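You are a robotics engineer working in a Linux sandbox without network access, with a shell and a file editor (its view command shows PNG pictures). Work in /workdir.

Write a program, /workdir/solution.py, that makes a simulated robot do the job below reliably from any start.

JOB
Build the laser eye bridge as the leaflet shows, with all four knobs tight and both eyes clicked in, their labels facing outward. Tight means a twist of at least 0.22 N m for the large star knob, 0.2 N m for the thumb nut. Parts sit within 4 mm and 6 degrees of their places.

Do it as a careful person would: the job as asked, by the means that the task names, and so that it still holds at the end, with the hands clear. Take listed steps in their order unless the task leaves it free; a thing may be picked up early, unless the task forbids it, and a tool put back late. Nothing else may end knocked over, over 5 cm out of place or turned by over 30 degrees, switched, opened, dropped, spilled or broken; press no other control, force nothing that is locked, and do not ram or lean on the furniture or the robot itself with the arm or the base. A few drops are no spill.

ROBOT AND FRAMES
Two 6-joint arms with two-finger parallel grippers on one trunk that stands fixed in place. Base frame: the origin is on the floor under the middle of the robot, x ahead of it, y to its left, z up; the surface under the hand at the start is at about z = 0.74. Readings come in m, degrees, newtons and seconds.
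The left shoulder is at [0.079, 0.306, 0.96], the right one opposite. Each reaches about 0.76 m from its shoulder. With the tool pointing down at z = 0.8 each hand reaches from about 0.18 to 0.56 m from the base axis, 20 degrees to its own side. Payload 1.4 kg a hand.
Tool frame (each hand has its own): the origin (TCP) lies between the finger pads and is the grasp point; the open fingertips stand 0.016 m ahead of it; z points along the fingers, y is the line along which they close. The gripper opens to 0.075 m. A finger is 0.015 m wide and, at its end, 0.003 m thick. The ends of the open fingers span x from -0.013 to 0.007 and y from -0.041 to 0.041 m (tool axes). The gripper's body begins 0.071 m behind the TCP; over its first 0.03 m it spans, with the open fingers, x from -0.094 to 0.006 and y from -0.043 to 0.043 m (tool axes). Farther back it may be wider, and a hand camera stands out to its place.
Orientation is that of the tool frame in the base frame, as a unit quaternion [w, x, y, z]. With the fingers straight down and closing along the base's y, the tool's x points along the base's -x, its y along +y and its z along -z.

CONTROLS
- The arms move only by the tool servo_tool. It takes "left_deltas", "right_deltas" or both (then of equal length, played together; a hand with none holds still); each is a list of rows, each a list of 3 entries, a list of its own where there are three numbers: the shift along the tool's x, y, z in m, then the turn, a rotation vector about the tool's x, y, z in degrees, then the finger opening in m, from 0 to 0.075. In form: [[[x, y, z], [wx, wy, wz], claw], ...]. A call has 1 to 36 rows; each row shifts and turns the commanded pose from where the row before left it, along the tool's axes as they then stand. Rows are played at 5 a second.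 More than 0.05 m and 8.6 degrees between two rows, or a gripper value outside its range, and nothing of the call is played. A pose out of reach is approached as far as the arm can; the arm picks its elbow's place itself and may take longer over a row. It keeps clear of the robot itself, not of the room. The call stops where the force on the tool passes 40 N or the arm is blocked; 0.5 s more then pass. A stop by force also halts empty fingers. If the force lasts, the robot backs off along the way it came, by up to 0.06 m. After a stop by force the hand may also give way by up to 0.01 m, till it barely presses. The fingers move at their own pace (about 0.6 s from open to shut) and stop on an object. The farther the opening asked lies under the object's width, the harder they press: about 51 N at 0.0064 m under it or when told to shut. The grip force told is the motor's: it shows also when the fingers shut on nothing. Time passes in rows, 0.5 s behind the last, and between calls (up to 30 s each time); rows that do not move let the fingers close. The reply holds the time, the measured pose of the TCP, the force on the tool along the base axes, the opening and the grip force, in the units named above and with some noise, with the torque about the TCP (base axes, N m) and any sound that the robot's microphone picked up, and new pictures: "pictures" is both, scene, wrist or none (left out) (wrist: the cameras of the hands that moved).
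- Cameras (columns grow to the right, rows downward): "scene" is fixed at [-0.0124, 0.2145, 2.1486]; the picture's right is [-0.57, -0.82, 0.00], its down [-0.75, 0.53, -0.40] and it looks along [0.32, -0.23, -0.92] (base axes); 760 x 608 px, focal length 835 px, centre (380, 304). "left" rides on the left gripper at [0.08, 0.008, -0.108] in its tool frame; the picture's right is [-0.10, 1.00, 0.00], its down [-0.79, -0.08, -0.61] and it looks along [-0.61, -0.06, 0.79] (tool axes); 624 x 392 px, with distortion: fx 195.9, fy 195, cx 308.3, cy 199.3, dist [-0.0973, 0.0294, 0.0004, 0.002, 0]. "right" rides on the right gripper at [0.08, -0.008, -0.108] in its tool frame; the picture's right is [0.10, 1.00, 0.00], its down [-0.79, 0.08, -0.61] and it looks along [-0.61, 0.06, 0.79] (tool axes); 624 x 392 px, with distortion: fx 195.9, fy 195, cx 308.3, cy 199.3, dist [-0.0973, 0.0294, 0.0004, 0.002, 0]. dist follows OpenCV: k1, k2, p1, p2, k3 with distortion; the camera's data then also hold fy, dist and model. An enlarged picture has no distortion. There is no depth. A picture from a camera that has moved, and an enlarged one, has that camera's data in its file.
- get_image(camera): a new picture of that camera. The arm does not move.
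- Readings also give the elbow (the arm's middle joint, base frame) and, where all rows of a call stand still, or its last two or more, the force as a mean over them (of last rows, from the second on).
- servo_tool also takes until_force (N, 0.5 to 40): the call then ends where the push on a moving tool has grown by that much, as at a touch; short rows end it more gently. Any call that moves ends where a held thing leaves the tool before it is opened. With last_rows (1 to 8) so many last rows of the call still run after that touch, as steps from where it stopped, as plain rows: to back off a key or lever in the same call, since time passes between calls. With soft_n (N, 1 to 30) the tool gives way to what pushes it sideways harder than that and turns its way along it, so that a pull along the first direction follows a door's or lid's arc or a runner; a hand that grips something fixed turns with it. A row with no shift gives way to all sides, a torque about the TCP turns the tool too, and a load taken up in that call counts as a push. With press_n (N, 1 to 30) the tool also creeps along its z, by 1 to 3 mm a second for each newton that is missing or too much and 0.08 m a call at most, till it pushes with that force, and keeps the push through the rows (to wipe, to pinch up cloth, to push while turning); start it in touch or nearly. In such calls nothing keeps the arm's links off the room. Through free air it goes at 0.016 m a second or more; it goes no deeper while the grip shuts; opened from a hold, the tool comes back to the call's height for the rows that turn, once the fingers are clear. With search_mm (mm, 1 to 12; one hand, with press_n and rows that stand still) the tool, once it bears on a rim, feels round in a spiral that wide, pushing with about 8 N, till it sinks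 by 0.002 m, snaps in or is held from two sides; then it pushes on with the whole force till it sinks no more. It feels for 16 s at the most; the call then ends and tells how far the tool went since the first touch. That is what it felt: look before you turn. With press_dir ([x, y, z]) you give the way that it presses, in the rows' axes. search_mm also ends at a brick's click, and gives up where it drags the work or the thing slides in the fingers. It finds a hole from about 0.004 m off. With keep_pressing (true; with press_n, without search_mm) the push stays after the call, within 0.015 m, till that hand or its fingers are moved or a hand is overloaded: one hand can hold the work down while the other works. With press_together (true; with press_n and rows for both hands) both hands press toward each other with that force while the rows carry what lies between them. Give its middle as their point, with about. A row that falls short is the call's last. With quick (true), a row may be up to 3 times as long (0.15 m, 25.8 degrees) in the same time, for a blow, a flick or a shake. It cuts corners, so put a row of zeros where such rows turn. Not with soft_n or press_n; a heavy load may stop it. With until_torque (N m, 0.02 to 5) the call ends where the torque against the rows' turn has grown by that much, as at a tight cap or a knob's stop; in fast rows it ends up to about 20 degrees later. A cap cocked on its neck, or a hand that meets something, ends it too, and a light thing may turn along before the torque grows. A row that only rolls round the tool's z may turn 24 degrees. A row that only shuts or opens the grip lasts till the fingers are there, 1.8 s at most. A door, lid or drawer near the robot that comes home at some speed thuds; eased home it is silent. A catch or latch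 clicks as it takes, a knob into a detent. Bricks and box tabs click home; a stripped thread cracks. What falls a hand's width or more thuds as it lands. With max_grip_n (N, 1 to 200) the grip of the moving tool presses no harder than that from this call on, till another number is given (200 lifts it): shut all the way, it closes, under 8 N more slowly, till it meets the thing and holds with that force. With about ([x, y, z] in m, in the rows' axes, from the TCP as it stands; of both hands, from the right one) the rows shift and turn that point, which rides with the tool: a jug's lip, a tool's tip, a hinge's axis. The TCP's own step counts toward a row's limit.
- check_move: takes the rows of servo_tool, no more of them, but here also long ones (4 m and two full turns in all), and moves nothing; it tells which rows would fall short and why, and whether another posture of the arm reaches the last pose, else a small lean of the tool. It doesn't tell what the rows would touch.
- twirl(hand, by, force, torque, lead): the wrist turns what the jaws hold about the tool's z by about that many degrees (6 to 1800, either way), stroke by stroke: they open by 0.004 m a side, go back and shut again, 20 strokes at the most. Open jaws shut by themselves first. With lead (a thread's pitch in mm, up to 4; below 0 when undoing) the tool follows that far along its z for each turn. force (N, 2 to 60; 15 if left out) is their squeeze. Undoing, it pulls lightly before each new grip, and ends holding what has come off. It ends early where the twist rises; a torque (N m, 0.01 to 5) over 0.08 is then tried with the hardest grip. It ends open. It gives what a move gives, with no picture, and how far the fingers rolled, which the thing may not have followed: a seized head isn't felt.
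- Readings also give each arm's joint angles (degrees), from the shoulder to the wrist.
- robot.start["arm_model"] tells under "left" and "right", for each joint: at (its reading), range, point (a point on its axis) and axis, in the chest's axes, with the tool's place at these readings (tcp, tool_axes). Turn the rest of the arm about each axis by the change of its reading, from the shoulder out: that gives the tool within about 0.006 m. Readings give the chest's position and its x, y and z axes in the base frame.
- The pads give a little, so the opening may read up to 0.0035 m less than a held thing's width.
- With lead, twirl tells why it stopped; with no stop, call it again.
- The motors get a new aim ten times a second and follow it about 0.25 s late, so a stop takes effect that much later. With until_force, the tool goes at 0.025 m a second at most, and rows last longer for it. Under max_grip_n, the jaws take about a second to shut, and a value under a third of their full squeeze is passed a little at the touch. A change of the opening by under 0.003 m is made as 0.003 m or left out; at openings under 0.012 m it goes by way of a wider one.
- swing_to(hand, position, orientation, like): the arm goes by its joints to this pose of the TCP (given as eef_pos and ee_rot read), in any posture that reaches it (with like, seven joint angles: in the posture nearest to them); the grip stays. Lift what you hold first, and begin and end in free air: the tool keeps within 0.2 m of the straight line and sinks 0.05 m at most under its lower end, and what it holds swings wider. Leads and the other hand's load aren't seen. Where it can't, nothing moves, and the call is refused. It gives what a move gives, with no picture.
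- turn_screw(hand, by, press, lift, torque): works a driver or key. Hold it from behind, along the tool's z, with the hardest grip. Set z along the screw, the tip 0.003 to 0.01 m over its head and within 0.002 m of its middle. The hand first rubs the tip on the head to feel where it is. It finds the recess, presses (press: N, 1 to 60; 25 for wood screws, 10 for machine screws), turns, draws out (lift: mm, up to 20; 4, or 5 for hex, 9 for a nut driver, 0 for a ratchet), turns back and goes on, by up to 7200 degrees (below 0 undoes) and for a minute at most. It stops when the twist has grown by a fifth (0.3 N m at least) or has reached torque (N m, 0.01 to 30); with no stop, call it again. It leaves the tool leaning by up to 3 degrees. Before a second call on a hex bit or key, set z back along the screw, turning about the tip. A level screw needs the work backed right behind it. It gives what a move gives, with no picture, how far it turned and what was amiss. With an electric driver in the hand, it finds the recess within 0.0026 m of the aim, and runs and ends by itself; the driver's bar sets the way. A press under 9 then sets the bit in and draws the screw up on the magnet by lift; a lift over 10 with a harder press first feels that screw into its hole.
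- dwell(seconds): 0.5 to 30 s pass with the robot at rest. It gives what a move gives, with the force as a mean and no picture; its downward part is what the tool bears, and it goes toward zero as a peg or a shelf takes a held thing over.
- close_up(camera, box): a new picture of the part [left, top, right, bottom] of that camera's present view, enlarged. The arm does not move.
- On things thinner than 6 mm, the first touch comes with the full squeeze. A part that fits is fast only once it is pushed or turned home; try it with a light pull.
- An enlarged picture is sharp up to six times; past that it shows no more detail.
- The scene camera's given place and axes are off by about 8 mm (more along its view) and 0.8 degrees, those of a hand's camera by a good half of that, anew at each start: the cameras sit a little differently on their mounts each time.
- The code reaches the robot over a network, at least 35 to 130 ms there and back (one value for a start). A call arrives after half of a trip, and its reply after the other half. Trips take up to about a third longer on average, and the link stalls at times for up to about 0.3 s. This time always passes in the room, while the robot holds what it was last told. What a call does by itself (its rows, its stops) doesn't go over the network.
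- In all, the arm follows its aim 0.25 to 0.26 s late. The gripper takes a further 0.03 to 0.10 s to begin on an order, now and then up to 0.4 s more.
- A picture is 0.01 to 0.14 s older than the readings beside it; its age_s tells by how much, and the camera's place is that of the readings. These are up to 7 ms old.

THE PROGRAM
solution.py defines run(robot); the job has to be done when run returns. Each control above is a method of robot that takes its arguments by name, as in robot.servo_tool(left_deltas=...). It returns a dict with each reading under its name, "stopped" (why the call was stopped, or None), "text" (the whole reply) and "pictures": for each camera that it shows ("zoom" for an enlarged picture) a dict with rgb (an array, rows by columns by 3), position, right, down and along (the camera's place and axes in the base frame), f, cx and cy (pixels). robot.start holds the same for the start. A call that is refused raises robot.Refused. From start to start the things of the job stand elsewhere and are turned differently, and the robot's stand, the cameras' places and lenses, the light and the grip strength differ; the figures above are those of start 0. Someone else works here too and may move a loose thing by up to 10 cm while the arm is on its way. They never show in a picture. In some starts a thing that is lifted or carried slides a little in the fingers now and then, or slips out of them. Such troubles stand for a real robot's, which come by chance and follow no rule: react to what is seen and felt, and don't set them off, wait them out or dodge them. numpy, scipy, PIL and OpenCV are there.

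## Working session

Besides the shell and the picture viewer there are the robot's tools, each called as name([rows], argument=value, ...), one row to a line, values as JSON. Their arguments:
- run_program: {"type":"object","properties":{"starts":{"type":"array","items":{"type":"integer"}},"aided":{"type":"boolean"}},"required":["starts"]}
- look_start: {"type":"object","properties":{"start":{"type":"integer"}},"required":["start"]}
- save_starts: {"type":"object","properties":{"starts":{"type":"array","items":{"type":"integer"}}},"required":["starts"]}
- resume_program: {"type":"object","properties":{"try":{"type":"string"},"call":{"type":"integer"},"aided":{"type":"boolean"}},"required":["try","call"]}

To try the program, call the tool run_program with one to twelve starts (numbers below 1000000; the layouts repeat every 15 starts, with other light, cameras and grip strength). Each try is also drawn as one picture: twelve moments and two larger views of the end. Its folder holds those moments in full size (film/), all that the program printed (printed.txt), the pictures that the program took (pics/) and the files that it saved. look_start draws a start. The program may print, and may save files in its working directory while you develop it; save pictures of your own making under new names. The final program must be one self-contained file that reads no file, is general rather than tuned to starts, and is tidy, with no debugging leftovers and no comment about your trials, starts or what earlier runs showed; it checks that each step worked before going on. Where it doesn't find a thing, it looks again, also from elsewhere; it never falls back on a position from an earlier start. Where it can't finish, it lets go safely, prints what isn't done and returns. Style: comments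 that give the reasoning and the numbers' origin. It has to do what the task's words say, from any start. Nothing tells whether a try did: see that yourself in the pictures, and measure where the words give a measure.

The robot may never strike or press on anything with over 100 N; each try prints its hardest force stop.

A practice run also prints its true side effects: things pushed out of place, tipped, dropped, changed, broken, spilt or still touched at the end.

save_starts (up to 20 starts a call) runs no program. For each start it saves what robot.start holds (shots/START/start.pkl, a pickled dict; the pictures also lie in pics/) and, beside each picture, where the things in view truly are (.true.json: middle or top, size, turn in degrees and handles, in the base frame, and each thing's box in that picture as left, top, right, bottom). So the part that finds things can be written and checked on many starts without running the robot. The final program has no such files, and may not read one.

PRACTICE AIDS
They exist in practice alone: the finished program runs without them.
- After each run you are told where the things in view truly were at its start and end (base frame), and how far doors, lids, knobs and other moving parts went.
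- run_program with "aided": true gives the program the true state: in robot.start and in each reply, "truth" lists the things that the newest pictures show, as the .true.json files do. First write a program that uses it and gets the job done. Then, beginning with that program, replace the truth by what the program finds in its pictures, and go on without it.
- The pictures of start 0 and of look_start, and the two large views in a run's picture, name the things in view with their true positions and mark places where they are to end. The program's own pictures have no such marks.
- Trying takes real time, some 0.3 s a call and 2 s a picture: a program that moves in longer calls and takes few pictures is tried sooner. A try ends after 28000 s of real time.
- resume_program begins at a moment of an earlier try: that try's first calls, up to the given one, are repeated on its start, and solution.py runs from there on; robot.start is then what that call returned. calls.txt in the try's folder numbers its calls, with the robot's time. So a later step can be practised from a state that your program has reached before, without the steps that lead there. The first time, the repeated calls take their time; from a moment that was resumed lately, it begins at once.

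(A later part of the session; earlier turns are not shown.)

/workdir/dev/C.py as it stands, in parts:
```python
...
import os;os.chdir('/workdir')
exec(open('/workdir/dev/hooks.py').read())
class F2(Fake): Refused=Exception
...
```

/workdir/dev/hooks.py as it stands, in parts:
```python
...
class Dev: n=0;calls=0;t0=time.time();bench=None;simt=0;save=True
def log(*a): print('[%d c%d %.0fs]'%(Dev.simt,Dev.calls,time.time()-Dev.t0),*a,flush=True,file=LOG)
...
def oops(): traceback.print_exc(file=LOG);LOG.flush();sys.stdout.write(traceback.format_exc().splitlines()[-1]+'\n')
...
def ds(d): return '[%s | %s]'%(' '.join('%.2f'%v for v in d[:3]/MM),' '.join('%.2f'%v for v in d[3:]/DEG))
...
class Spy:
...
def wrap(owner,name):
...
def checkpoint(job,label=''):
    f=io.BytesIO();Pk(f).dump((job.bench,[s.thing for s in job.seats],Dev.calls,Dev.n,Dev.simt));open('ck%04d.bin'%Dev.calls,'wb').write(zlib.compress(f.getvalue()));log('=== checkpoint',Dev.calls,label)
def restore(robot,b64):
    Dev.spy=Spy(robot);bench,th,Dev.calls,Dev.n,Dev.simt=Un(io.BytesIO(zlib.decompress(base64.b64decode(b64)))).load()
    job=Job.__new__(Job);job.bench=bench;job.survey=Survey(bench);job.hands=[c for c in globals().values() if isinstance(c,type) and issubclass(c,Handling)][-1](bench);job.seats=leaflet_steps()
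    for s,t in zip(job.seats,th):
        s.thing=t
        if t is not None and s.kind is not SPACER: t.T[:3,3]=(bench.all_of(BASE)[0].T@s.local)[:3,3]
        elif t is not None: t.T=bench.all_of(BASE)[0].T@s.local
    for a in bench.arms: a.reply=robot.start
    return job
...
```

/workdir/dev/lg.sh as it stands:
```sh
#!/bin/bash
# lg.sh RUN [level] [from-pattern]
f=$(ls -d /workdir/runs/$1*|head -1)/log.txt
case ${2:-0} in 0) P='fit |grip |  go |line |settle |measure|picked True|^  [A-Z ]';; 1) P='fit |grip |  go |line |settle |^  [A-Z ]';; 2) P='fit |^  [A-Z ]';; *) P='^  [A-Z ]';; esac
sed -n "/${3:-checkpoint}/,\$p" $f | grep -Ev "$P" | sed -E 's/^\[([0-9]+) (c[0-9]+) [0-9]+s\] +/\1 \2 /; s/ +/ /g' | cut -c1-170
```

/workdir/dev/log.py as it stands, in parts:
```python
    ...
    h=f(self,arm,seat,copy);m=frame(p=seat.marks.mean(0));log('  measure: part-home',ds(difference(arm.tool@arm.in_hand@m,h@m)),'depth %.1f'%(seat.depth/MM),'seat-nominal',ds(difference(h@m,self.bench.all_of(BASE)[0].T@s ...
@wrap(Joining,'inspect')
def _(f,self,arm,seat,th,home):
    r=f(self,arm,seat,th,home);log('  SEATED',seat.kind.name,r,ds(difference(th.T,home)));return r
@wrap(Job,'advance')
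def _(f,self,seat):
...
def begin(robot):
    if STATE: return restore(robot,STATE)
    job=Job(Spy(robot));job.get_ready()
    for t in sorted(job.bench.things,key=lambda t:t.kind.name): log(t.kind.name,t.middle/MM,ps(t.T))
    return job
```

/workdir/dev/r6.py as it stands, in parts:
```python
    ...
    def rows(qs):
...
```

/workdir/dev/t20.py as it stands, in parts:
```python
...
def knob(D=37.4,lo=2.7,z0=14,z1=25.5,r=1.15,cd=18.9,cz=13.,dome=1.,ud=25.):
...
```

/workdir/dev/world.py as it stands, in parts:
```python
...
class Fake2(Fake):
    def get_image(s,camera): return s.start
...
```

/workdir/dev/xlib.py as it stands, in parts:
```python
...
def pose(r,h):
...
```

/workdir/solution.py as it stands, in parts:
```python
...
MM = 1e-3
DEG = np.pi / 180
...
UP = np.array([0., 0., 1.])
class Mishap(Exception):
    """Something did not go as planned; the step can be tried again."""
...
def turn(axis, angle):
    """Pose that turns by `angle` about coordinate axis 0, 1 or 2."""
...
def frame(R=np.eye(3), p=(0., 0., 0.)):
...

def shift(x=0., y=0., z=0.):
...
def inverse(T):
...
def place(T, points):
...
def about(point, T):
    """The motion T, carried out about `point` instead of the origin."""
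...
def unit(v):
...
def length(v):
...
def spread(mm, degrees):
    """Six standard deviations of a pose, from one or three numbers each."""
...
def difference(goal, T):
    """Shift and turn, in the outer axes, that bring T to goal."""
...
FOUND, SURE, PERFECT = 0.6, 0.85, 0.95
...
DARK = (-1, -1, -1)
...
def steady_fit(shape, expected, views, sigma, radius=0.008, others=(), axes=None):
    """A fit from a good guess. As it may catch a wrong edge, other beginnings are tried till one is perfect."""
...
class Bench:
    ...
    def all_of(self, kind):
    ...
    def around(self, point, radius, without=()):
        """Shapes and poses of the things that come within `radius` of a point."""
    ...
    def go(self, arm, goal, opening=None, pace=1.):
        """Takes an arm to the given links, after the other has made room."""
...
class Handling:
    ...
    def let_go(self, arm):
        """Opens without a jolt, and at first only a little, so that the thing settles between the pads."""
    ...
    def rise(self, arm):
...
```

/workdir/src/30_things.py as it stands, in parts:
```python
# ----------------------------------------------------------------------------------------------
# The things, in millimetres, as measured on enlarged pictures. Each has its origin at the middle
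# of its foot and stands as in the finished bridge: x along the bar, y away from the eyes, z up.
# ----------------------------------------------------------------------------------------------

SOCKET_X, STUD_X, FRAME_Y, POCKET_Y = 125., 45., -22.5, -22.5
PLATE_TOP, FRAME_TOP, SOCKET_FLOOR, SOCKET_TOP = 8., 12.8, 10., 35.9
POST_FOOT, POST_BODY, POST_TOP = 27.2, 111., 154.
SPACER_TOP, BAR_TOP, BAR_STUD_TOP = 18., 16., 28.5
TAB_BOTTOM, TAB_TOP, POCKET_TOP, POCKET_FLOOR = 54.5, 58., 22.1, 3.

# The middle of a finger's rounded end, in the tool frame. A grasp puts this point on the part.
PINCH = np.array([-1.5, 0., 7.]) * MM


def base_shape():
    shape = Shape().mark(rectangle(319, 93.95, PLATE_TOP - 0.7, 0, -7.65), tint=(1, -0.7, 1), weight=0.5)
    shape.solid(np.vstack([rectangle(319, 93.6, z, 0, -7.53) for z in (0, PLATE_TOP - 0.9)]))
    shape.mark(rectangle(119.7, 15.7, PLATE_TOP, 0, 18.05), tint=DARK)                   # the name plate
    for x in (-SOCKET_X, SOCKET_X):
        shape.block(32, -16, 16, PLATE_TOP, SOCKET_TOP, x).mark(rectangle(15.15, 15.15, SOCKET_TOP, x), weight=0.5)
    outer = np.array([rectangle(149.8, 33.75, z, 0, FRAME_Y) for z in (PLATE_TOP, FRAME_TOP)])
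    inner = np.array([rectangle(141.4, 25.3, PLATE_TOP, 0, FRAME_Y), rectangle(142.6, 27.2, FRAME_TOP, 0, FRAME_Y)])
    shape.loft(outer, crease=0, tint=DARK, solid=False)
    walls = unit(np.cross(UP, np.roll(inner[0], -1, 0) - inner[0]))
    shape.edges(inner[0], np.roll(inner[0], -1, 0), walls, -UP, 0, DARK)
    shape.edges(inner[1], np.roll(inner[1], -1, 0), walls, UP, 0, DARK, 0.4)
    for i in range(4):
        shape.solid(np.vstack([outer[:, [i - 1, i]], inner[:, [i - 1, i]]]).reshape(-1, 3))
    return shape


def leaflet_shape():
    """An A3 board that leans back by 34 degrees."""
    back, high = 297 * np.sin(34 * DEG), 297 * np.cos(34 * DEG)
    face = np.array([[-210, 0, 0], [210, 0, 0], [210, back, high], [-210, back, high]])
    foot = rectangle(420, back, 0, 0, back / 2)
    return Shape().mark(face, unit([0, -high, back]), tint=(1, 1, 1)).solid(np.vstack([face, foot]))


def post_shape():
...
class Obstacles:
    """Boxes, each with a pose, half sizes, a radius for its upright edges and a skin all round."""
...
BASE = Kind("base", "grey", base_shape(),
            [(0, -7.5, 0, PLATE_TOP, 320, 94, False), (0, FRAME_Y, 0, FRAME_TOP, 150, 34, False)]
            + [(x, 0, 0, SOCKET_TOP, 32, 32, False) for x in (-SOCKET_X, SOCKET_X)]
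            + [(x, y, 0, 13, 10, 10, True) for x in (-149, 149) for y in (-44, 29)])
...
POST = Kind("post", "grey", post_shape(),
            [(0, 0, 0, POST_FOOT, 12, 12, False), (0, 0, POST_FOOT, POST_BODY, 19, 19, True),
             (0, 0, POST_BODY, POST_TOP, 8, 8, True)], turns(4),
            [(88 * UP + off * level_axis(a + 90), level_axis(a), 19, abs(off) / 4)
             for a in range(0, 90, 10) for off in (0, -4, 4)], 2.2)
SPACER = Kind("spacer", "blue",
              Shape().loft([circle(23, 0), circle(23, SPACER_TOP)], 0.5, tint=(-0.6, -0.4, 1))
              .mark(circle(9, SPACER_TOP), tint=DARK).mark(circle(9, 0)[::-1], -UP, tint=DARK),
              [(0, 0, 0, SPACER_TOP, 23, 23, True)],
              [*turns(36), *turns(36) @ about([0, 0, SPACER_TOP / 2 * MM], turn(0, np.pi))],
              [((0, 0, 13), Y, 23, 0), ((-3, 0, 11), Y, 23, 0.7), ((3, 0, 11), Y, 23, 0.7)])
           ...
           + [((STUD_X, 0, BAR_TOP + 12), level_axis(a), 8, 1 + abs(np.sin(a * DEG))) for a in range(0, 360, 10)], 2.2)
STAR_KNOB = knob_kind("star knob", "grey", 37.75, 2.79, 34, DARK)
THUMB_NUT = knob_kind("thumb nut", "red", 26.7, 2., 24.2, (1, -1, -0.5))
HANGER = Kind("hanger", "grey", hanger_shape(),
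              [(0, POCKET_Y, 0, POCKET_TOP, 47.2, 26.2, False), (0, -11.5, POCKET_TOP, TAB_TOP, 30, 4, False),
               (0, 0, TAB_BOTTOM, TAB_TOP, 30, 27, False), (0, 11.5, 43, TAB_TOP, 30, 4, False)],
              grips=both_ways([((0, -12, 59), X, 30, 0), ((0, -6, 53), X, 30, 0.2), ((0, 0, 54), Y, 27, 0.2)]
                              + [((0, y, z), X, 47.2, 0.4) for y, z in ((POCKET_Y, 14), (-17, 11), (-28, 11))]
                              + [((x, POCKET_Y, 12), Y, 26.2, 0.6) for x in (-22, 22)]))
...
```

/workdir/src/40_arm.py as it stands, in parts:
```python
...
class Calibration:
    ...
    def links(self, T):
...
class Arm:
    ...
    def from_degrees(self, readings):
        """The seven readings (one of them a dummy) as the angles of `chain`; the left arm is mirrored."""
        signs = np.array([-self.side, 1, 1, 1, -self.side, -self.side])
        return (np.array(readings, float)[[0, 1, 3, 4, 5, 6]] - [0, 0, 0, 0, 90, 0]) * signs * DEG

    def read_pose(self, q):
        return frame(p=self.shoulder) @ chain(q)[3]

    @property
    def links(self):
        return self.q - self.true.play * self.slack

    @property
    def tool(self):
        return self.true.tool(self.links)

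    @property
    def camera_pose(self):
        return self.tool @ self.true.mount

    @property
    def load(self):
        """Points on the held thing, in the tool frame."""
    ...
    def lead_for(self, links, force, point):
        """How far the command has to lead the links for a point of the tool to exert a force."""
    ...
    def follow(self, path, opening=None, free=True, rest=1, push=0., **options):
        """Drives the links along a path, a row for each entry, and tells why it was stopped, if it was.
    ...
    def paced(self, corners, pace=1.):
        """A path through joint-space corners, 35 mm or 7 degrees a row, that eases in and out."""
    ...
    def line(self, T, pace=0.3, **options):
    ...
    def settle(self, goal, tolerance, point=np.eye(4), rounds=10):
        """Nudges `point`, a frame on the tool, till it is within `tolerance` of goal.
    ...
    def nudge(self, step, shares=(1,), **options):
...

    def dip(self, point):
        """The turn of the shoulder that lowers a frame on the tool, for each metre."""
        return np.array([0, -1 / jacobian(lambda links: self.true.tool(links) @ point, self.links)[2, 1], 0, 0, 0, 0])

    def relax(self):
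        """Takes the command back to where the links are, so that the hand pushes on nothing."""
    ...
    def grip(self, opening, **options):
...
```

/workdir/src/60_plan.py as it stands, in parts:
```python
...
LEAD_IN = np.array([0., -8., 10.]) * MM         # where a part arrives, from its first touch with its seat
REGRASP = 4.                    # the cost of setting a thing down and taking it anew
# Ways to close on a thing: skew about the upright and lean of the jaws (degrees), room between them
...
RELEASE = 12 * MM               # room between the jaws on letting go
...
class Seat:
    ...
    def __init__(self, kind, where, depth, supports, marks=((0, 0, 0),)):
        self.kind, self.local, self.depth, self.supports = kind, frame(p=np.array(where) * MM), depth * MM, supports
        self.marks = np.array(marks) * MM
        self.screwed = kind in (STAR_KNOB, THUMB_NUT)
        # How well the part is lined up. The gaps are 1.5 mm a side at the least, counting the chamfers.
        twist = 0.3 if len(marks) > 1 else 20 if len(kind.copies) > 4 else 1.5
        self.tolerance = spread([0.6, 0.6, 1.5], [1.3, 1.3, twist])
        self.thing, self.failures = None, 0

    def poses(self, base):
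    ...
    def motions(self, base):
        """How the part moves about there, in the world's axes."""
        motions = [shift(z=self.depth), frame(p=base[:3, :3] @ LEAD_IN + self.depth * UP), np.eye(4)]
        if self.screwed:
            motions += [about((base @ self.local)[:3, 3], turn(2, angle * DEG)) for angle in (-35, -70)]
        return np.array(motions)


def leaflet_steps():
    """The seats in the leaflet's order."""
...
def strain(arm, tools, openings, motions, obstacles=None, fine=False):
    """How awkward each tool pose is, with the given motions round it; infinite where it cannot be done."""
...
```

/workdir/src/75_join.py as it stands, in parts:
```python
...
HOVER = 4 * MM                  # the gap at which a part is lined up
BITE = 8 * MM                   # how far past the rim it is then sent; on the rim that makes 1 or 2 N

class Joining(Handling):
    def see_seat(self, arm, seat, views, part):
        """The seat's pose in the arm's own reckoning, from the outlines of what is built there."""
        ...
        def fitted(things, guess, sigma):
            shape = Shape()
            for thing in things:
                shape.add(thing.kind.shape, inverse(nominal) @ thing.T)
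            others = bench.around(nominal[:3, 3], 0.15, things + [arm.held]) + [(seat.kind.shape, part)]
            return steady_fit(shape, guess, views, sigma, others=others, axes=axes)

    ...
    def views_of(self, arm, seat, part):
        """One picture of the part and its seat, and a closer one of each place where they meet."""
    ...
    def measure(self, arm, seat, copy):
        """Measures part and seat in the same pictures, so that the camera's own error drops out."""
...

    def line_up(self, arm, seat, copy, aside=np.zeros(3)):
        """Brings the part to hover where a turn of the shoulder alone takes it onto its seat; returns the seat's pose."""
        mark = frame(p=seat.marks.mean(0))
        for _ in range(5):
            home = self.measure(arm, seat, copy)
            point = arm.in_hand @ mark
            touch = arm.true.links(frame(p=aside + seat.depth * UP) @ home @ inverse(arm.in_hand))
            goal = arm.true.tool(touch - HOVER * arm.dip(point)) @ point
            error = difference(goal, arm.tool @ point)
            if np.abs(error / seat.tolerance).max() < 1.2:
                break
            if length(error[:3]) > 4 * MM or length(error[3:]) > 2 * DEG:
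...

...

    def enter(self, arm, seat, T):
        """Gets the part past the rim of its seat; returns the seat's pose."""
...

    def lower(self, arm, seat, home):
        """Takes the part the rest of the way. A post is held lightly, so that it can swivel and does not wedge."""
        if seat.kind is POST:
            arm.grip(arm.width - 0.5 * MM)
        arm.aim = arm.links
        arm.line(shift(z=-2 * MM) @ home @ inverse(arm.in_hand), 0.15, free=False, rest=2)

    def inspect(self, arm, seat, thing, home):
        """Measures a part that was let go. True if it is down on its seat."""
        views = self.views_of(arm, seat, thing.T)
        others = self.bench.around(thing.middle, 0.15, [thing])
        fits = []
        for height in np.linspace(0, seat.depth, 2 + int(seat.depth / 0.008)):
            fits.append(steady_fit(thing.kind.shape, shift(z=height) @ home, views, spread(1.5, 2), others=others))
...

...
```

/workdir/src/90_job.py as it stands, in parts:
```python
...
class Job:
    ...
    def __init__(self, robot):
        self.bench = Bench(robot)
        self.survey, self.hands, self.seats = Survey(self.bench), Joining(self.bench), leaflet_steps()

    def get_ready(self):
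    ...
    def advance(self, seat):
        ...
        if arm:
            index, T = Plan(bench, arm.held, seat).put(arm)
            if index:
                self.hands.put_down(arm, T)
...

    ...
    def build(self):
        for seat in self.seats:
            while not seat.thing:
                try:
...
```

```bash
cd /workdir; cat runs/028_start2/log.txt | cut -c1-700
```

```text
[456 c350 15s] lead [ 0.04  1.15  0.09 -0.17 -0.07  0.14] sag [ 0.1  -0.1   0.14 -0.03  0.01  0.13]
[462 c351 29s] STOPPED servo_tool stopped in row 2 (left hand): it sank and bears again, or is held from two sides; the commanded pose is now the measured one
[462 c352 30s] search [12.10 -8.94 -8.33 | -3.99 -4.32 0.79] [0.0, -0.2, 0.5] {'centre': [0.522, -0.135, 0.91], 'yaw': 127.0, 'tilt': 6, 'foot_top_z': [0.894, 0.925]} | ["left joints allow a turn about the tool's z of: [130.0, -100.0]", 'the left tool went since the first touch: [0.0064, -0.0032, -0.0088]', 'stopped in row 2 (left hand): it sank and bears again, or is held from two sides; the commanded pose is now the measured one']
[464 c354 32s] still [12.04 -8.92 -8.38 | -3.97 -4.30 0.75] [0.2, -0.1, -0.2] {'centre': [0.522, -0.135, 0.91], 'yaw': 127.0, 'tilt': 6, 'foot_top_z': [0.894, 0.925]} | ["left joints allow a turn about the tool's z of: [130.0, -100.0]"]
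[465 c356 33s] tiny [12.04 -8.92 -8.38 | -3.97 -4.30 0.75] [-0.5, 1.0, 0.8] {'centre': [0.522, -0.135, 0.91], 'yaw': 127.0, 'tilt': 6, 'foot_top_z': [0.894, 0.925]} | ["left joints allow a turn about the tool's z of: [130.0, -100.0]"]
[467 c358 35s] open [11.49 -8.70 -9.00 | -3.83 -4.18 0.76] [-0.3, 0.9, -0.3] None | ["left joints allow a turn about the tool's z of: [130.0, -100.0]"]
[469 c360 37s] back [-10.59 2.53 -4.03 | -2.75 -3.31 0.52] [4.1, -3.8, 0.3] None | ["left joints allow a turn about the tool's z of: [130.0, -100.0]"]
[469 c360 37s] [9.53 -1.29 -6.50 | 0.42 -4.06 -1.45]
```

```bash
cd /workdir
python - <<'E'
s=open('/workdir/src/75_join.py').read()
a=s.index('    def enter(');b=s.index('    def lower(')
s=s[:a]+'''    def feel(self, arm, home):
        """Slides a part that bears on the rim to and fro along the line of sight, in which a picture
        tells least. True if it gets caught."""
        sight = unit((home[:3, 3] - arm.camera_pose[:3, 3]) * [1, 1, 0])
        start, stops, reached = arm.tool, SWEEP @ [sight, np.cross(UP, sight)], []
        arm.aim = arm.links
        for a, b in zip(stops, stops[1:]):
            arm.bear_down(frame(p=np.linspace(a, b, 2 + int(length(b - a) / (2 * MM)))[1:]) @ start, TOUCH)
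            reached.append(place(arm.tool, arm.in_hand[:3, 3]))
        caught = length(reached[-2] - reached[-3]) < 0.3 * length(stops[-2] - stops[-3])
        arm.bear_down([arm.tool], TOUCH)
        return caught

    def enter(self, arm, seat, T):
        """Gets the part past the rim of its seat; returns the seat's pose."""
        base = self.bench.all_of(BASE)[0].T
        copy = inverse(base @ seat.local) @ T
        self.bench.go(arm, arm.true.links(seat.motions(base)[1] @ T @ inverse(arm.in_hand)))
        for _ in range(5):
            home = self.line_up(arm, seat, copy)
            way = (self.height(arm, seat, home) - seat.depth + BITE) * arm.dip(arm.in_hand)
            above = arm.links
            arm.nudge(way, np.linspace(0, 1, 7)[1:], free=False, rest=2)
            if not seat.screwed:
                home = self.measure(arm, seat, copy)
                if self.height(arm, seat, home) < seat.depth - min(3 * MM, seat.depth / 3):
                    return home
            caught = self.feel(arm, home)
            home = self.measure(arm, seat, copy)
            # A knob sinks by less than 2 mm before it meets the thread, too little to tell by sight alone.
            if caught and self.height(arm, seat, home) < seat.depth - (0 if seat.screwed else min(3 * MM, seat.depth / 3)):
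                return home
            arm.aim = arm.links
            arm.line(shift(z=2 * MM) @ arm.true.tool(above), 0.15)
        raise Mishap("the %s does not go into its seat" % seat.kind.name)

'''+s[b:]
s=s.replace('''BITE = 8 * MM ''','''TOUCH = 2.5                     # newtons with which a part is slid over its seat or started on its thread
# Where that slide leads, along and across the line of sight. The part trails it by some 2 mm.
SWEEP = np.array([(0, 0), (6, 0), (-6, 0), (6, 1.2), (-6, -1.2), (0, 0)]) * MM
BITE = 8 * MM ''')
s=s.replace("def line_up(self, arm, seat, copy, aside=np.zeros(3)):","def line_up(self, arm, seat, copy):")
s=s.replace("touch = arm.true.links(frame(p=aside + seat.depth * UP) @ home @ inverse(arm.in_hand))","touch = arm.true.links(shift(z=seat.depth) @ home @ seat.bias @ inverse(arm.in_hand))")
a=s.index('    def lower(');b=s.index('    def inspect(')
s=s[:a]+'''    def lower(self, arm, seat, home):
        """Takes the part the rest of the way, or a knob onto the start of its thread."""
        if seat.kind is POST:           # held lightly, it can swivel and does not wedge
            arm.grip(arm.width - 0.5 * MM)
        arm.aim = arm.links
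        if seat.screwed:
            axis = place(arm.tool, arm.in_hand[:3, 3])
            arm.bear_down(about(axis, turn(2, np.linspace(0, -FIRST_TURN, 16))) @ arm.tool, TOUCH)
            return arm.tool @ arm.in_hand
        arm.line(shift(z=-2 * MM) @ home @ inverse(arm.in_hand), 0.15, free=False, rest=2)
        return home

'''+s[b:]
a=s.index('    def inspect(')
s=s[:a]+'''    def gauge(self, arm, seat, thing, home):
        """Measures a part that was let go: how high it stands over its seat, or None if it is not upright on it."""
        views = self.views_of(arm, seat, thing.T)
        others = self.bench.around(thing.middle, 0.15, [thing])
        home = self.see_seat(arm, seat, views, thing.T) @ inverse(self.bench.all_of(BASE)[0].T @ seat.local) @ home
        guesses = shift(z=np.linspace(0, seat.depth, 2 + int(seat.depth / 0.008))) @ frame(thing.T[:3, :3], home[:3, 3])
        fits = []
        for guess in sorted(guesses, key=lambda T: length(T[:3, 3] - thing.T[:3, 3])):
            fits.append(steady_fit(thing.kind.shape, guess, views, spread([1, 1, 2], [2, 2, 5]), others=others))
            if fits[-1].quality > SURE:
                break
        found = max(fits, key=lambda each: each.quality)
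        if found.quality < FOUND:
            return None
        thing.T = found.T
        errors = place(found.T, seat.marks) - place(home, seat.marks)
        upright = length(errors[:, :2]).max() < 4 * MM and found.T[:3, 2] @ home[:3, 2] > np.cos(5 * DEG)
        return errors[:, 2].max() if upright else None

    def join(self, arm, seat, T):
        thing = arm.held
        thing.T = self.lower(arm, seat, self.enter(arm, seat, T))
        self.let_go(arm)
        height = self.gauge(arm, seat, thing, T)
        self.rise(arm)
        if height is None or height > (seat.depth if seat.screwed else 2.5 * MM):
            raise Mishap("the %s does not sit in its place" % seat.kind.name)
        thing.T = frame(thing.T[:3, :3], T[:3, 3] + height * UP) if seat.screwed else T
        thing.loose, seat.thing, seat.done = False, thing, not seat.screwed
'''
s=s.replace("things + [arm.held]) + [(seat.kind.shape, part)]","things + [arm.held, seat.thing]) + [(seat.kind.shape, part)]")
open('/workdir/src/75_join.py','w').write(s)

s=open('/workdir/src/60_plan.py').read()
s=s.replace("REGRASP = 4. ","FIRST_TURN = 70 * DEG           # a knob is turned this far onto its thread before it is let go\nREGRASP = 4. ")
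s=s.replace("turn(2, angle * DEG)) for angle in (-35, -70)]","turn(2, -FIRST_TURN * share)) for share in (0.5, 1)]")
s=s.replace("        self.thing, self.failures = None, 0\n","""        # A hanger's web is laid against the bar, which lines up its hole and its lip.
        self.bias = shift(y=1.5 * MM if kind is HANGER else 0)
        self.thing, self.done, self.failures = None, False, 0
""")
open('/workdir/src/60_plan.py','w').write(s)

s=open('/workdir/src/40_arm.py').read()
s=s.replace('''    def dip(self, point):''','''    def bear_down(self, tools, force, **options):
        """Leads the tool through poses while the fingers push straight down; tells why it was stopped, if it was."""
        path = self.true.links(np.array(tools))
        push = [self.lead_for(links, -force * UP, PINCH) for links in path]
        return self.follow(path, free=False, rest=2, push=push, **options)

    def dip(self, point):''')
s=s.replace('''    @property
    def load(self):''','''    @property
    def twist(self):
        """The torque that resists a clockwise turn about the upright."""
        return self.reply[self.name + "_moment"][2]

    @property
    def load(self):''')
open('/workdir/src/40_arm.py','w').write(s)

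s=open('/workdir/src/30_things.py').read()
s=s.replace('37.75, 2.79, 34, DARK','37.9, 2.79, 35.2, DARK')
open('/workdir/src/30_things.py','w').write(s)

open('/workdir/src/80_screw.py','w').write('''# ----------------------------------------------------------------------------------------------
# Screwing a knob down
# ----------------------------------------------------------------------------------------------

PITCH = 1.25 * MM
# A seated knob resists by 0.02 N m more with each degree. About 0.1 N m of a reading is the wrist's
# own friction, so this reading is well over the 0.22 N m that the job asks for.
TIGHT = 0.5


class Screwing(Joining):
    """The arms cannot point straight down this far out, so the leaning hand swings round the knob."""

    def wrench(self, thing):
        """The best arm, its tool pose at the start of a stroke, and the stroke: a whole number of lobes."""
        kind, obstacles = thing.kind, Obstacles(self.bench.obstacles([thing]).rows[1:])
        upright = frame(p=thing.T[:3, 3]) @ turn(2, np.arctan2(thing.T[1, 0], thing.T[0, 0]))
        tools = (upright @ turn(2, -np.arange(0, 360, 10) * DEG))[:, None] @ kind.grasps[kind.costs == 0]
        options = []
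        for arm in self.bench.arms:
            costs = strain(arm, tools, kind.widths[0] + RELEASE, shift(z=np.array([-0.008, 0.01])), obstacles, True)
            for steps in (6, 12, 18):
                worst = np.max([np.roll(costs, -step, 0) for step in range(steps + 1)], 0)
                best = np.unravel_index(worst.argmin(), worst.shape)
                options.append((worst[best] + 24 / steps, arm, tools[best], steps * 10 * DEG))
        cost, *best = min(options, key=lambda option: option[0])
        if np.isinf(cost):
            raise Mishap("no hand can turn the %s" % kind.name)
        return best

    def screw_down(self, seat):
        bench, thing = self.bench, seat.thing
        home = frame(thing.T[:3, :3], place(bench.all_of(BASE)[0].T, seat.local[:3, 3]))
        (arm, tool, stroke), flats, assumed = self.wrench(thing), thing.kind.widths[0], thing.T
        bench.go(arm, self.above(arm, tool, flats + RELEASE), flats + RELEASE)
        height = self.gauge(arm, seat, thing, home)
        if height is None:
            seat.thing, thing.loose = None, True
            raise Mishap("the %s is not on its thread" % thing.kind.name)
        axis = thing.T[:3, 3]
        tool = frame(p=axis - assumed[:3, 3]) @ tool
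        arm.line(tool)
        arm.settle(tool, spread(1, 1.5), rounds=3)

        def poses(start, end, step):
            angles = np.linspace(start, end, 2 + int(abs(end - start) / step))[1:]
            return about(axis, turn(2, -angles)) @ tool

        def angle():
            return -difference(arm.tool, about(axis, turn(2, -stroke / 2)) @ tool)[5] + stroke / 2

        tight, descent = False, PITCH * stroke / (2 * np.pi)
        for count in range(int((height + 2 * PITCH) / descent) + 2):
            # 3 mm under the knob's width, the grip is half as hard as it can be and slips before it can do harm.
            arm.grip(flats - 3 * MM)
            arm.aim = arm.links
            if arm.bear_down(poses(0, stroke, 7 * DEG), TOUCH * (count < 3), until_torque=0.12):
                tight = self.tighten(arm, stroke - angle())
            arm.relax()
            arm.grip(flats + RELEASE)
            thing.T = arm.tool @ inverse(thing.kind.grasps[0]) if False else about(axis, turn(2, -angle())) @ frame(home[:3, :3], axis)
            if tight:
                break
            sunk = min(descent, max(height, 0))
            height, axis, tool = height - sunk, axis - sunk * UP, shift(z=-sunk) @ tool
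            arm.aim = arm.links
            arm.follow(arm.paced(np.vstack([arm.links, arm.true.links(poses(angle(), 0, 15 * DEG))]), 1.15))
        closing = arm.tool[:3, 1]
        thing.T = frame(p=axis) @ turn(2, np.arctan2(-closing[0], closing[1]))
        height = self.gauge(arm, seat, thing, home)
        self.rise(arm)
        thing.T = frame(thing.T[:3, :3], home[:3, 3] + (height or 0) * UP)
        if not tight or height is None or height > 1.5 * MM:
            raise Mishap("the %s is not tight yet" % thing.kind.name)
        seat.done = True

    @staticmethod
    def tighten(arm, room_left):
        """Turns on with the hardest grip, in steps of 0.08 N m at the most. True once the knob is tight."""
        arm.grip(0)
        arm.aim, start = arm.links, arm.tool
        for angle in np.arange(4 * DEG, min(room_left + 6 * DEG, 50 * DEG), 4 * DEG):
            arm.bear_down([about(place(start, PINCH), turn(2, -angle)) @ start], 0)
            if arm.twist > TIGHT:
                return True
        return False
'''.replace("            thing.T = arm.tool @ inverse(thing.kind.grasps[0]) if False else about(axis, turn(2, -angle())) @ frame(home[:3, :3], axis)\n",""))

s=open('/workdir/src/90_job.py').read()
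s=s.replace("Joining(self.bench)","Screwing(self.bench)").replace("while not seat.thing:","while not seat.done:")
s=s.replace('''        if arm:
            index, T''','''        if seat.thing:
            self.hands.screw_down(seat)
            return
        if arm:
            index, T''')
open('/workdir/src/90_job.py','w').write(s)

s=open('/workdir/dev/log.py').read()
a=s.index("@wrap(Joining,'inspect')");b=s.index("@wrap(Job,'advance')")
s=s[:a]+'''@wrap(Joining,'gauge')
def _(f,self,arm,seat,th,home):
    r=f(self,arm,seat,th,home);log('  gauge',seat.kind.name,r and '%.1f'%(r/MM),ds(difference(th.T,home)));return r
@wrap(Joining,'feel')
def _(f,self,arm,home):
    T=arm.tool;r=f(self,arm,home);log('  feel',r,ds(difference(arm.tool@arm.in_hand,T@arm.in_hand)),truth(arm));return r
@wrap(Arm,'bear_down')
def _(f,self,tools,force,**k):
    r=f(self,tools,force,**k);log('   bear %.1f'%force,'err',ds(difference(self.tool,tools[-1])),'F',self.reply[self.name+'_contact_force'],'tw',self.twist,'w %.1f'%(self.width/MM),r or '');return r
@wrap(Screwing,'wrench')
def _(f,self,th):
    r=f(self,th);log('SCREW',th.kind.name,r[0].name,'tilt %.0f stroke %.0f'%(np.arccos(-r[1][2,2])/DEG,r[2]/DEG));return r
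def truth(arm):
    if 'truth' not in Dev.spy.start or not arm.held: return ''
    r=Dev.spy.get_image(camera=arm.name);c=place(arm.tool@arm.in_hand,arm.held.kind.middle)
    t=min(r.get('truth',[]),key=lambda t:length(np.array(t.get('centre',[0,0,0]))-c),default=None)
    return t and 'TRUE %s %s yaw %s tilt %s'%(t['name'],t['centre'],t.get('yaw'),t.get('tilt'))
'''+s[b:]
s=s.replace("job=Job(Spy(robot));job.get_ready()","Dev.spy=Spy(robot);job=Job(Dev.spy);job.get_ready()")
open('/workdir/dev/log.py','w').write(s)
s=open('/workdir/dev/hooks.py').read()
s=s.replace("[s.thing for s in job.seats]","[(s.thing,s.done) for s in job.seats]")
s=s.replace('''        s.thing=t
        if t is not None and s.kind is not SPACER: t.T[:3,3]=(bench.all_of(BASE)[0].T@s.local)[:3,3]
        elif t is not None: t.T=bench.all_of(BASE)[0].T@s.local
''','''        if isinstance(t,tuple): s.thing,s.done=t;continue
        s.thing=t;s.done=t is not None
        if t is not None and s.kind is not SPACER: t.T[:3,3]=(bench.all_of(BASE)[0].T@s.local)[:3,3]
        elif t is not None: t.T=bench.all_of(BASE)[0].T@s.local
''')
open('/workdir/dev/hooks.py','w').write(s)
E
sed -i 's/case ${2:-0} in 0) P=.fit |grip |  go |line |settle |measure|/case ${2:-0} in 0) P='"'"'fit |grip |  go |line |settle |bear |checkpoint|measure|/' dev/lg.sh; cat dev/lg.sh | tail -2 | head -1
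cat > dev/r4.py <<'E'
def run(robot):
    job=begin(robot);Dev.v=2
    job.seats=job.seats[:UPTO]
    try: job.build()
    except Exception: oops()
    job.seats+=leaflet_steps()[UPTO:];checkpoint(job,'end')
E
cat > dev/mk.sh <<'E'
#!/bin/bash
# usage: [UPTO=n] mk.sh dev/rX.py [checkpoint file]; builds /workdir/solution.py from src + dev hooks
cd /workdir; cat src/*.py dev/hooks.py dev/log.py "$1" > solution.py; echo "UPTO=${UPTO:-14}" >> solution.py
[ -n "$2" ] && echo "STATE='$(base64 -w0 $2)'" >> solution.py
python -c "import solution"
E
UPTO=12 dev/mk.sh dev/r4.py runs/024_start2/ck0335.bin
```

```text
case ${2:-0} in 0) P='fit |grip |  go |line |settle |bear |checkpoint|measure|picked True|^  [A-Z ]';; 1) P='fit |grip |  go |line |settle |^  [A-Z ]';; 2) P='fit |^  [A-Z ]';; *) P='^  [A-Z ]';; esac
```

resume_program(try="024_start2", call=335, aided=true)

```text
start 2: the program ran to its end; ended at 2050 s after 1076 calls; force stops 0; side effects: bridge nut is still touched; picture: runs/029_start2/film.png
truly, at the start (base frame, m): cross bar middle [0.675, -0.198, 0.754], turned 86.0 degrees; bridge post middle [0.63, 0.32, 0.823], turned -90.0 degrees; height spacer middle [0.357, 0.082, 0.749], turned -174.0 degrees; sensor hanger middle [0.536, -0.247, 0.769], turned -32.0 degrees; bridge post middle [0.63, 0.26, 0.823], turned -90.0 degrees; height spacer middle [0.604, 0.416, 0.749], turned 30.0 degrees; sensor hanger middle [0.564, -0.13, 0.769], turned 123.0 degrees; reflector strip middle [0.389, -0.473, 0.748], turned 136.0 degrees; large star knob middle [0.486, 0.276, 0.753], turned -149.0 degrees; thumb nut middle [0.432, 0.082, 0.753], turned 0.0 degrees; laser eye middle [0.237, -0.171, 0.748], turned 25.0 degrees; large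 star knob middle [0.535, 0.358, 0.753], turned -169.0 degrees; thumb nut middle [0.562, 0.231, 0.753], turned 74.0 degrees; laser eye middle [0.356, -0.147, 0.748], turned 157.0 degrees
truly, at the end (base frame, m): cross bar middle [0.5, 0.003, 0.917], turned 87.0 degrees; bridge post middle [0.494, -0.123, 0.853], turned -92.0 degrees; height spacer middle [0.495, -0.122, 0.896], turned 152.0 degrees; sensor hanger middle [0.488, -0.043, 0.894], turned -93.0 degrees; bridge post middle [0.505, 0.127, 0.848], turned -92.0 degrees; height spacer middle [0.505, 0.127, 0.891], turned -4.0 degrees; sensor hanger middle [0.492, 0.047, 0.892], turned -93.0 degrees; reflector strip middle [0.483, 0.0, 0.756], turned -90.0 degrees; large star knob middle [0.505, 0.128, 0.929], turned 171.0 degrees; thumb nut middle [0.432, 0.082, 0.753], turned 0.0 degrees; laser eye middle [0.237, -0.171, 0.748], turned 25.0 degrees; large star knob middle [0.494, -0.121, 0.934], turned 109.0 degrees; thumb nut middle [0.498, -0.042, 0.944], turned 10.0 degrees; laser eye middle [0.356, -0.147, 0.748], turned 157.0 degrees; leaflet middle [0.839, 0.109, 0.873], turned -86.0 degrees
<run_path>.GiveUp: the thumb nut cannot be put in its place
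```

```bash
cd /workdir; dev/lg.sh 029 1 | grep -v "bear 0.0" | head -120; tail -5 runs/029_start2/log.txt | cut -c1-200
```

```text
443 c335 === checkpoint 335 star knob held
448 c338 measure: part-home [-7.15 -2.70 18.61 | 0.32 0.15 0.24] depth 9.0 seat-nominal [2.69 3.31 1.04 | 0.00 -0.00 -0.02]
452 c343 measure: part-home [2.14 1.55 14.76 | 0.04 -0.32 -0.43] depth 9.0 seat-nominal [1.56 1.08 0.63 | 0.00 0.00 -0.02]
457 c350 measure: part-home [0.99 -0.33 11.66 | 0.04 0.27 -1.89] depth 9.0 seat-nominal [1.54 1.09 0.74 | -0.00 0.00 0.10]
459 c353 measure: part-home [-0.53 -0.68 11.75 | -0.19 0.35 -1.84] depth 9.0 seat-nominal [2.10 1.61 0.71 | 0.00 0.00 0.01]
464 c360 measure: part-home [0.25 -0.04 13.66 | -0.58 0.16 -1.68] depth 9.0 seat-nominal [1.82 0.67 0.94 | -0.00 0.00 0.06]
469 c362 bear 2.5 err [-5.17 1.30 -1.05 | 0.36 0.42 -0.28] F [-6.2, 4.2, 2.9] tw 0.03 w 33.6 
471 c363 bear 2.5 err [3.14 -1.29 -1.11 | -0.42 -0.34 -0.25] F [3.6, -4.9, 2.6] tw -0.04 w 33.6 
473 c364 bear 2.5 err [-5.19 -0.53 -0.85 | 0.71 0.68 -0.24] F [-6.7, 5.0, 4.3] tw 0.02 w 33.6 
476 c365 bear 2.5 err [3.57 -0.83 -0.83 | -0.20 -0.35 -0.14] F [4.9, -5.2, 1.1] tw -0.06 w 33.6 
477 c366 bear 2.5 err [-1.48 -0.54 -1.01 | 0.17 0.04 -0.22] F [-4.2, 3.5, 1.4] tw 0.03 w 33.6 
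479 c367 bear 2.5 err [-0.11 -0.06 -0.01 | -0.03 -0.07 -0.12] F [3.5, -2.9, 2.6] tw 0.05 w 33.6 
479 c368 feel True [-1.59 -0.59 -1.02 | 0.14 -0.04 -0.33] TRUE large star knob [0.506, -0.125, 0.916] yaw 129.0 tilt 0
479 c370 measure: part-home [-0.84 0.21 7.38 | 0.46 1.24 -2.05] depth 9.0 seat-nominal [1.00 -0.01 0.04 | 0.00 0.00 0.01]
483 c371 bear 2.5 err [0.39 -0.23 -0.23 | -0.10 0.16 0.24] F [-2.9, 1.2, 2.1] tw 0.05 w 33.6 
487 c377 gauge star knob 7.8 [-0.69 -0.62 7.95 | 0.69 0.54 -70.90]
490 c378 === checkpoint 378 star knob
490 c378 SCREW star knob right tilt 45 stroke 120
502 c383 gauge star knob 7.0 [0.90 0.19 7.63 | -0.92 0.23 -0.07]
516 c388 bear 2.5 err [0.01 0.30 -2.15 | 0.26 0.33 0.26] F [-4.8, -3.4, 1.4] tw 0.05 w 35.1 
530 c393 bear 2.5 err [-1.11 0.45 -2.33 | 0.17 0.64 0.47] F [-3.2, -4.1, 0.5] tw 0.1 w 35.1 
546 c398 bear 2.5 err [-0.43 0.66 -1.22 | 0.09 0.50 0.28] F [-2.4, -4.2, 0.9] tw 0.08 w 35.4 
758 c473 STOPPED servo_tool stopped in row 10 (right hand): the torque grew by the amount asked; the commanded pose is now the measured one
768 c484 gauge star knob None [0.90 0.19 0.66 | -0.62 -0.66 87.95]
771 c485 PRINT the star knob is not tight yet; trying again.
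774 c487 === checkpoint 487 star knob
774 c487 SCREW star knob right tilt 35 stroke 120
778 c490 gauge star knob -0.2 [0.75 0.61 0.44 | -0.35 0.02 17.54]
784 c494 STOPPED servo_tool stopped in row 2 (right hand): the torque grew by the amount asked; the commanded pose is now the measured one
784 c494 bear 2.5 err [5.52 -6.99 -1.10 | 0.45 0.20 118.02] F [-4.9, 0.0, -1.8] tw -0.25 w 34.8 stopped in row 2 (right hand): the torque grew by the amount asked; the co
791 c502 gauge star knob 0.1 [1.09 -0.46 0.64 | 0.13 0.11 78.74]
794 c503 === checkpoint 503 star knob
794 c503 PICK star knob [482.63 280.05 757.7 ] left cost 0.9 tilt 30 open 53 pinch [ 0. 0. 21.]
812 c514 picked True moved [0.10 -0.46 -0.02 | 0.09 0.56 -0.38] in hand pinch [ 0.71 -0.06 19.72]
812 c514 === checkpoint 514 star knob held
816 c517 measure: part-home [-11.46 0.17 20.45 | -0.13 -0.16 -0.23] depth 9.0 seat-nominal [2.23 1.23 -0.31 | 0.01 -0.00 0.03]
821 c523 measure: part-home [0.52 1.42 13.26 | -0.47 -0.63 0.09] depth 9.0 seat-nominal [1.72 -0.29 -0.43 | 0.01 -0.00 -0.03]
822 c526 measure: part-home [0.30 0.15 13.40 | -1.19 -0.55 1.31] depth 9.0 seat-nominal [1.60 -0.34 -0.64 | 0.01 -0.00 -0.10]
826 c528 bear 2.5 err [-4.19 0.55 -0.17 | 0.27 0.72 -0.12] F [-5.2, 1.7, 1.5] tw 0.02 w 33.6 
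828 c529 bear 2.5 err [3.10 0.09 -0.22 | -0.14 -0.83 -0.09] F [4.5, -2.9, 2.0] tw 0.04 w 33.6 
831 c530 bear 2.5 err [-4.83 0.13 -0.15 | 0.10 0.59 -0.32] F [-4.1, 1.1, 2.8] tw 0.06 w 33.6 
833 c531 bear 2.5 err [3.53 0.64 -0.10 | -0.03 -0.71 -0.19] F [5.8, -1.8, 2.2] tw -0.05 w 33.6 
835 c532 bear 2.5 err [-0.91 -0.12 -0.34 | 0.03 -0.03 -0.42] F [-4.6, 0.4, 2.1] tw 0.04 w 33.6 
836 c533 bear 2.5 err [0.00 -0.17 0.17 | -0.04 -0.03 -0.12] F [2.3, -1.9, 1.3] tw 0.06 w 33.6 
836 c534 feel True [-0.89 -0.33 -0.17 | -0.01 -0.06 -0.53] TRUE large star knob [0.505, 0.125, 0.916] yaw -159.0 tilt 0
836 c536 measure: part-home [-1.59 0.81 8.63 | -0.13 0.67 0.48] depth 9.0 seat-nominal [1.16 -0.24 -1.04 | 0.01 -0.00 0.01]
841 c537 bear 2.5 err [0.65 0.18 -0.04 | -0.03 -0.07 0.12] F [-4.5, 0.0, 0.4] tw 0.09 w 33.6 
845 c543 gauge star knob 7.1 [0.05 0.45 7.22 | 0.20 0.65 -69.30]
847 c544 === checkpoint 544 star knob
847 c544 SCREW star knob left tilt 50 stroke 120
854 c548 gauge star knob 8.1 [0.33 -0.64 7.69 | -0.58 -0.05 -0.05]
865 c551 bear 2.5 err [0.13 0.44 -1.85 | 0.33 0.46 0.46] F [-3.5, 0.4, 2.9] tw 0.08 w 33.9 
881 c556 bear 2.5 err [0.01 1.08 -1.35 | 0.56 0.33 0.13] F [-4.8, -0.1, 1.6] tw 0.09 w 34.2 
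896 c561 bear 2.5 err [0.06 0.51 -0.31 | 0.30 0.37 0.28] F [-6.0, 0.2, 2.5] tw 0.04 w 34.2 
1124 c636 STOPPED servo_tool stopped in row 9 (left hand): the torque grew by the amount asked; the commanded pose is now the measured one
1135 c647 gauge star knob 0.0 [0.89 0.92 0.44 | -0.91 -0.72 45.89]
1137 c648 === checkpoint 648 hanger
1137 c648 PICK hanger [ 528.2 -250.11 757.93] right cost 3.1 tilt 45 open 65 pinch [ 0. -22.5 14. ]
1156 c660 picked True moved [1.92 -1.41 1.45 | -0.65 0.21 -0.66] in hand pinch [ -0.06 -21.19 14.72]
1156 c660 === checkpoint 660 hanger held
1161 c663 measure: part-home [-8.84 -0.38 24.15 | 1.64 -0.20 -0.66] depth 12.5 seat-nominal [0.72 -1.97 -1.04 | -0.01 0.00 -0.11]
1169 c672 measure: part-home [-0.96 -1.07 14.40 | 0.09 0.15 -0.00] depth 12.5 seat-nominal [0.84 -1.28 0.46 | -0.01 -0.00 -0.03]
1179 c684 measure: part-home [1.56 -1.16 14.30 | 0.14 -0.73 0.24] depth 12.5 seat-nominal [-0.36 -0.72 0.53 | 0.00 0.00 -0.06]
1181 c687 measure: part-home [2.27 1.18 16.81 | 0.74 0.48 0.57] depth 12.5 seat-nominal [-0.46 -1.53 1.10 | 0.01 0.00 -0.14]
1191 c699 measure: part-home [1.33 1.47 16.08 | 0.27 0.87 -0.06] depth 12.5 seat-nominal [-0.70 -2.22 0.88 | 0.02 0.00 -0.20]
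1201 c709 measure: part-home [0.91 0.79 13.05 | -0.96 -2.91 -1.05] depth 12.5 seat-nominal [-0.45 -2.43 -0.19 | 0.02 0.00 -0.18]
1203 c710 bear 2.5 err [-5.81 -0.53 -1.32 | -0.53 0.26 0.29] F [-10.3, -2.6, 2.7] tw -0.03 w 46.2 
1205 c711 bear 2.5 err [4.65 -2.61 0.43 | -1.20 -1.13 -0.79] F [2.9, 3.1, -0.8] tw 0.07 w 46.2 
1207 c712 bear 2.5 err [-6.68 -3.77 -1.47 | -2.04 0.10 -0.18] F [-9.9, -3.8, 3.6] tw -0.04 w 46.2 
1210 c713 bear 2.5 err [4.47 -2.78 1.68 | -0.95 -1.24 -0.77] F [3.1, 3.8, -1.1] tw 0.1 w 46.2 
1211 c714 bear 2.5 err [-1.65 -3.20 -1.21 | -1.09 -0.60 -0.29] F [-7.0, -3.5, 1.3] tw -0.01 w 46.2 
1213 c715 bear 2.5 err [1.11 -2.07 1.48 | -0.74 -0.64 -0.52] F [0.3, 2.2, -1.5] tw 0.04 w 46.2 
1213 c716 feel False [-0.15 -6.25 0.87 | -1.83 -1.24 -0.81] TRUE sensor hanger [0.494, -0.05, 0.883] yaw -91.0 tilt 6
1213 c718 measure: part-home [-0.47 -4.48 13.88 | -2.83 -4.48 -1.83] depth 12.5 seat-nominal [-0.25 -1.81 0.06 | -0.02 -0.00 -0.25]
1215 c721 measure: part-home [-2.30 -3.37 17.38 | -1.88 -3.82 -1.31] depth 12.5 seat-nominal [1.24 -1.57 0.93 | 0.01 -0.00 -0.15]
1227 c734 measure: part-home [2.22 1.62 16.25 | 0.59 -0.10 0.09] depth 12.5 seat-nominal [-0.10 -1.66 1.10 | 0.02 0.00 -0.20]
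1237 c746 measure: part-home [2.56 1.66 16.02 | 0.29 1.39 -0.26] depth 12.5 seat-nominal [-0.18 -2.81 1.26 | -0.01 0.00 -0.27]
1247 c758 measure: part-home [1.81 0.15 18.54 | -1.22 -0.81 -1.55] depth 12.5 seat-nominal [0.12 -2.76 0.89 | 0.01 0.00 -0.28]
1255 c767 measure: part-home [1.18 -0.50 18.30 | -0.41 -0.91 -0.66] depth 12.5 seat-nominal [0.35 -2.04 0.48 | 0.01 0.00 -0.22]
1259 c771 measure: part-home [2.18 -0.28 12.90 | -0.48 -1.00 -0.83] depth 12.5 seat-nominal [-0.04 -2.07 -0.83 | 0.01 0.00 -0.20]
1261 c772 bear 2.5 err [-6.88 1.10 -0.35 | -0.27 0.96 0.77] F [-13.3, -3.3, 5.1] tw -0.21 w 46.2 
1263 c773 bear 2.5 err [5.05 -0.03 0.50 | 0.38 -0.45 0.16] F [1.6, 2.5, -0.9] tw 0.07 w 46.2 
1265 c774 bear 2.5 err [-6.55 -0.95 -2.35 | -0.39 1.38 0.59] F [-12.2, -4.2, 4.5] tw -0.13 w 46.2 
1268 c775 bear 2.5 err [4.66 0.94 -3.00 | 0.57 -0.08 0.06] F [2.5, 4.1, -2.6] tw -0.06 w 46.2 
1270 c776 bear 2.5 err [-1.62 0.69 -4.33 | 0.57 0.40 0.31] F [-7.9, -3.1, 2.1] tw -0.27 w 46.2 
1271 c777 bear 2.5 err [0.18 0.38 -0.08 | 0.11 -0.01 0.05] F [-7.3, -1.0, 4.0] tw -0.25 w 46.2 
1271 c778 feel True [-1.58 1.47 -4.59 | 0.68 0.39 0.36] TRUE sensor hanger [0.495, -0.045, 0.878] yaw -90.0 tilt 2
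1271 c780 measure: part-home [0.30 -0.94 8.96 | 0.39 -1.07 -0.70] depth 12.5 seat-nominal [0.43 -0.93 -1.06 | 0.01 -0.00 -0.06]
1277 c787 gauge hanger -0.0 [-0.67 -1.31 -0.36 | -0.40 0.78 3.87]
1280 c788 === checkpoint 788 hanger
1280 c788 PICK hanger [ 565.74 -123.38 758.3 ] right cost 10.3 tilt 15 open 65 pinch [ -0. -22.5 14. ]
1285 c791 picked False moved [0.00 0.00 0.00 | 0.00 0.00 0.00] in hand pinch 
1285 c791 === checkpoint 791 hanger
1291 c795 PICK hanger [ 565.35 -123.01 759.52] right cost 10.4 tilt 15 open 65 pinch [ -0. -22.5 14. ]
1309 c797 picked False moved [14.60 -4.31 4.72 | 1.15 0.59 0.65] in hand pinch 
1309 c797 === checkpoint 797 hanger
1309 c797 PICK hanger [ 580.05 -127.56 764.27] right cost 9.1 tilt 25 open 65 pinch [ -0. -22.5 14. ]
1316 c801 picked False moved [-12.77 4.86 -4.92 | -1.43 -0.84 -0.66] in hand pinch 
1316 c801 === checkpoint 801 hanger
1316 c801 PICK hanger [ 567.09 -122.36 759.33] right cost 10.2 tilt 15 open 65 pinch [ -0. -22.5 14. ]
1320 c803 picked False moved [0.00 0.00 0.00 | 0.00 0.00 0.00] in hand pinch 
1320 c803 === checkpoint 803 hanger
1325 c807 PICK hanger [ 565.76 -122.79 759.31] right cost 10.3 tilt 15 open 65 pinch [ 0. -22.5 14. ]
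1343 c809 picked False moved [0.00 0.00 0.00 | 0.00 0.00 0.00] in hand pinch 
1343 c809 === checkpoint 809 hanger
1349 c813 PICK hanger [ 565.76 -122.79 759.31] right cost 10.3 tilt 15 open 65 pinch [ -0. -22.5 14. ]
1366 c815 picked False moved [0.00 0.00 0.00 | 0.00 0.00 0.00] in hand pinch 
1366 c815 === checkpoint 815 hanger
1372 c819 PICK hanger [ 565.76 -122.79 759.33] right cost 10.3 tilt 15 open 65 pinch [ 0. -22.5 14. ]
1389 c821 picked False moved [15.87 -4.68 6.02 | 1.11 0.54 0.58] in hand pinch 
1389 c821 === checkpoint 821 hanger
1389 c821 PICK hanger [ 581.72 -127.71 765.4 ] right cost 9.1 tilt 25 open 65 pinch [ -0. -22.5 14. ]
1392 c823 picked False moved [-11.79 2.95 -3.10 | -1.21 -0.33 -0.56] in hand pinch 
1392 c823 === checkpoint 823 hanger
1392 c823 PICK hanger [ 569.91 -124.48 762.18] right cost 9.4 tilt 20 open 65 pinch [ -0. -22.5 14. ]
1409 c835 picked True moved [-1.69 1.93 -1.26 | 0.09 -0.44 0.02] in hand pinch [ 0.01 -23.49 21.58]
1409 c835 === checkpoint 835 hanger held
1409 c835 PUT hanger (283.9 -16.7 740.0 | 160.0 0.0 0.0)
1429 c846 put True [0.70 0.30 -0.37 | 0.27 0.26 -0.16]
1429 c846 === checkpoint 846 hanger
         ~~~~~~~~~^^
  File "solution.py", line 2187, in build
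    raise GiveUp("the %s cannot be put in its place" % seat.kind.name)
<run_path>.GiveUp: the thumb nut cannot be put in its place
[2050 c1411 3238s] === checkpoint 1411 end
```

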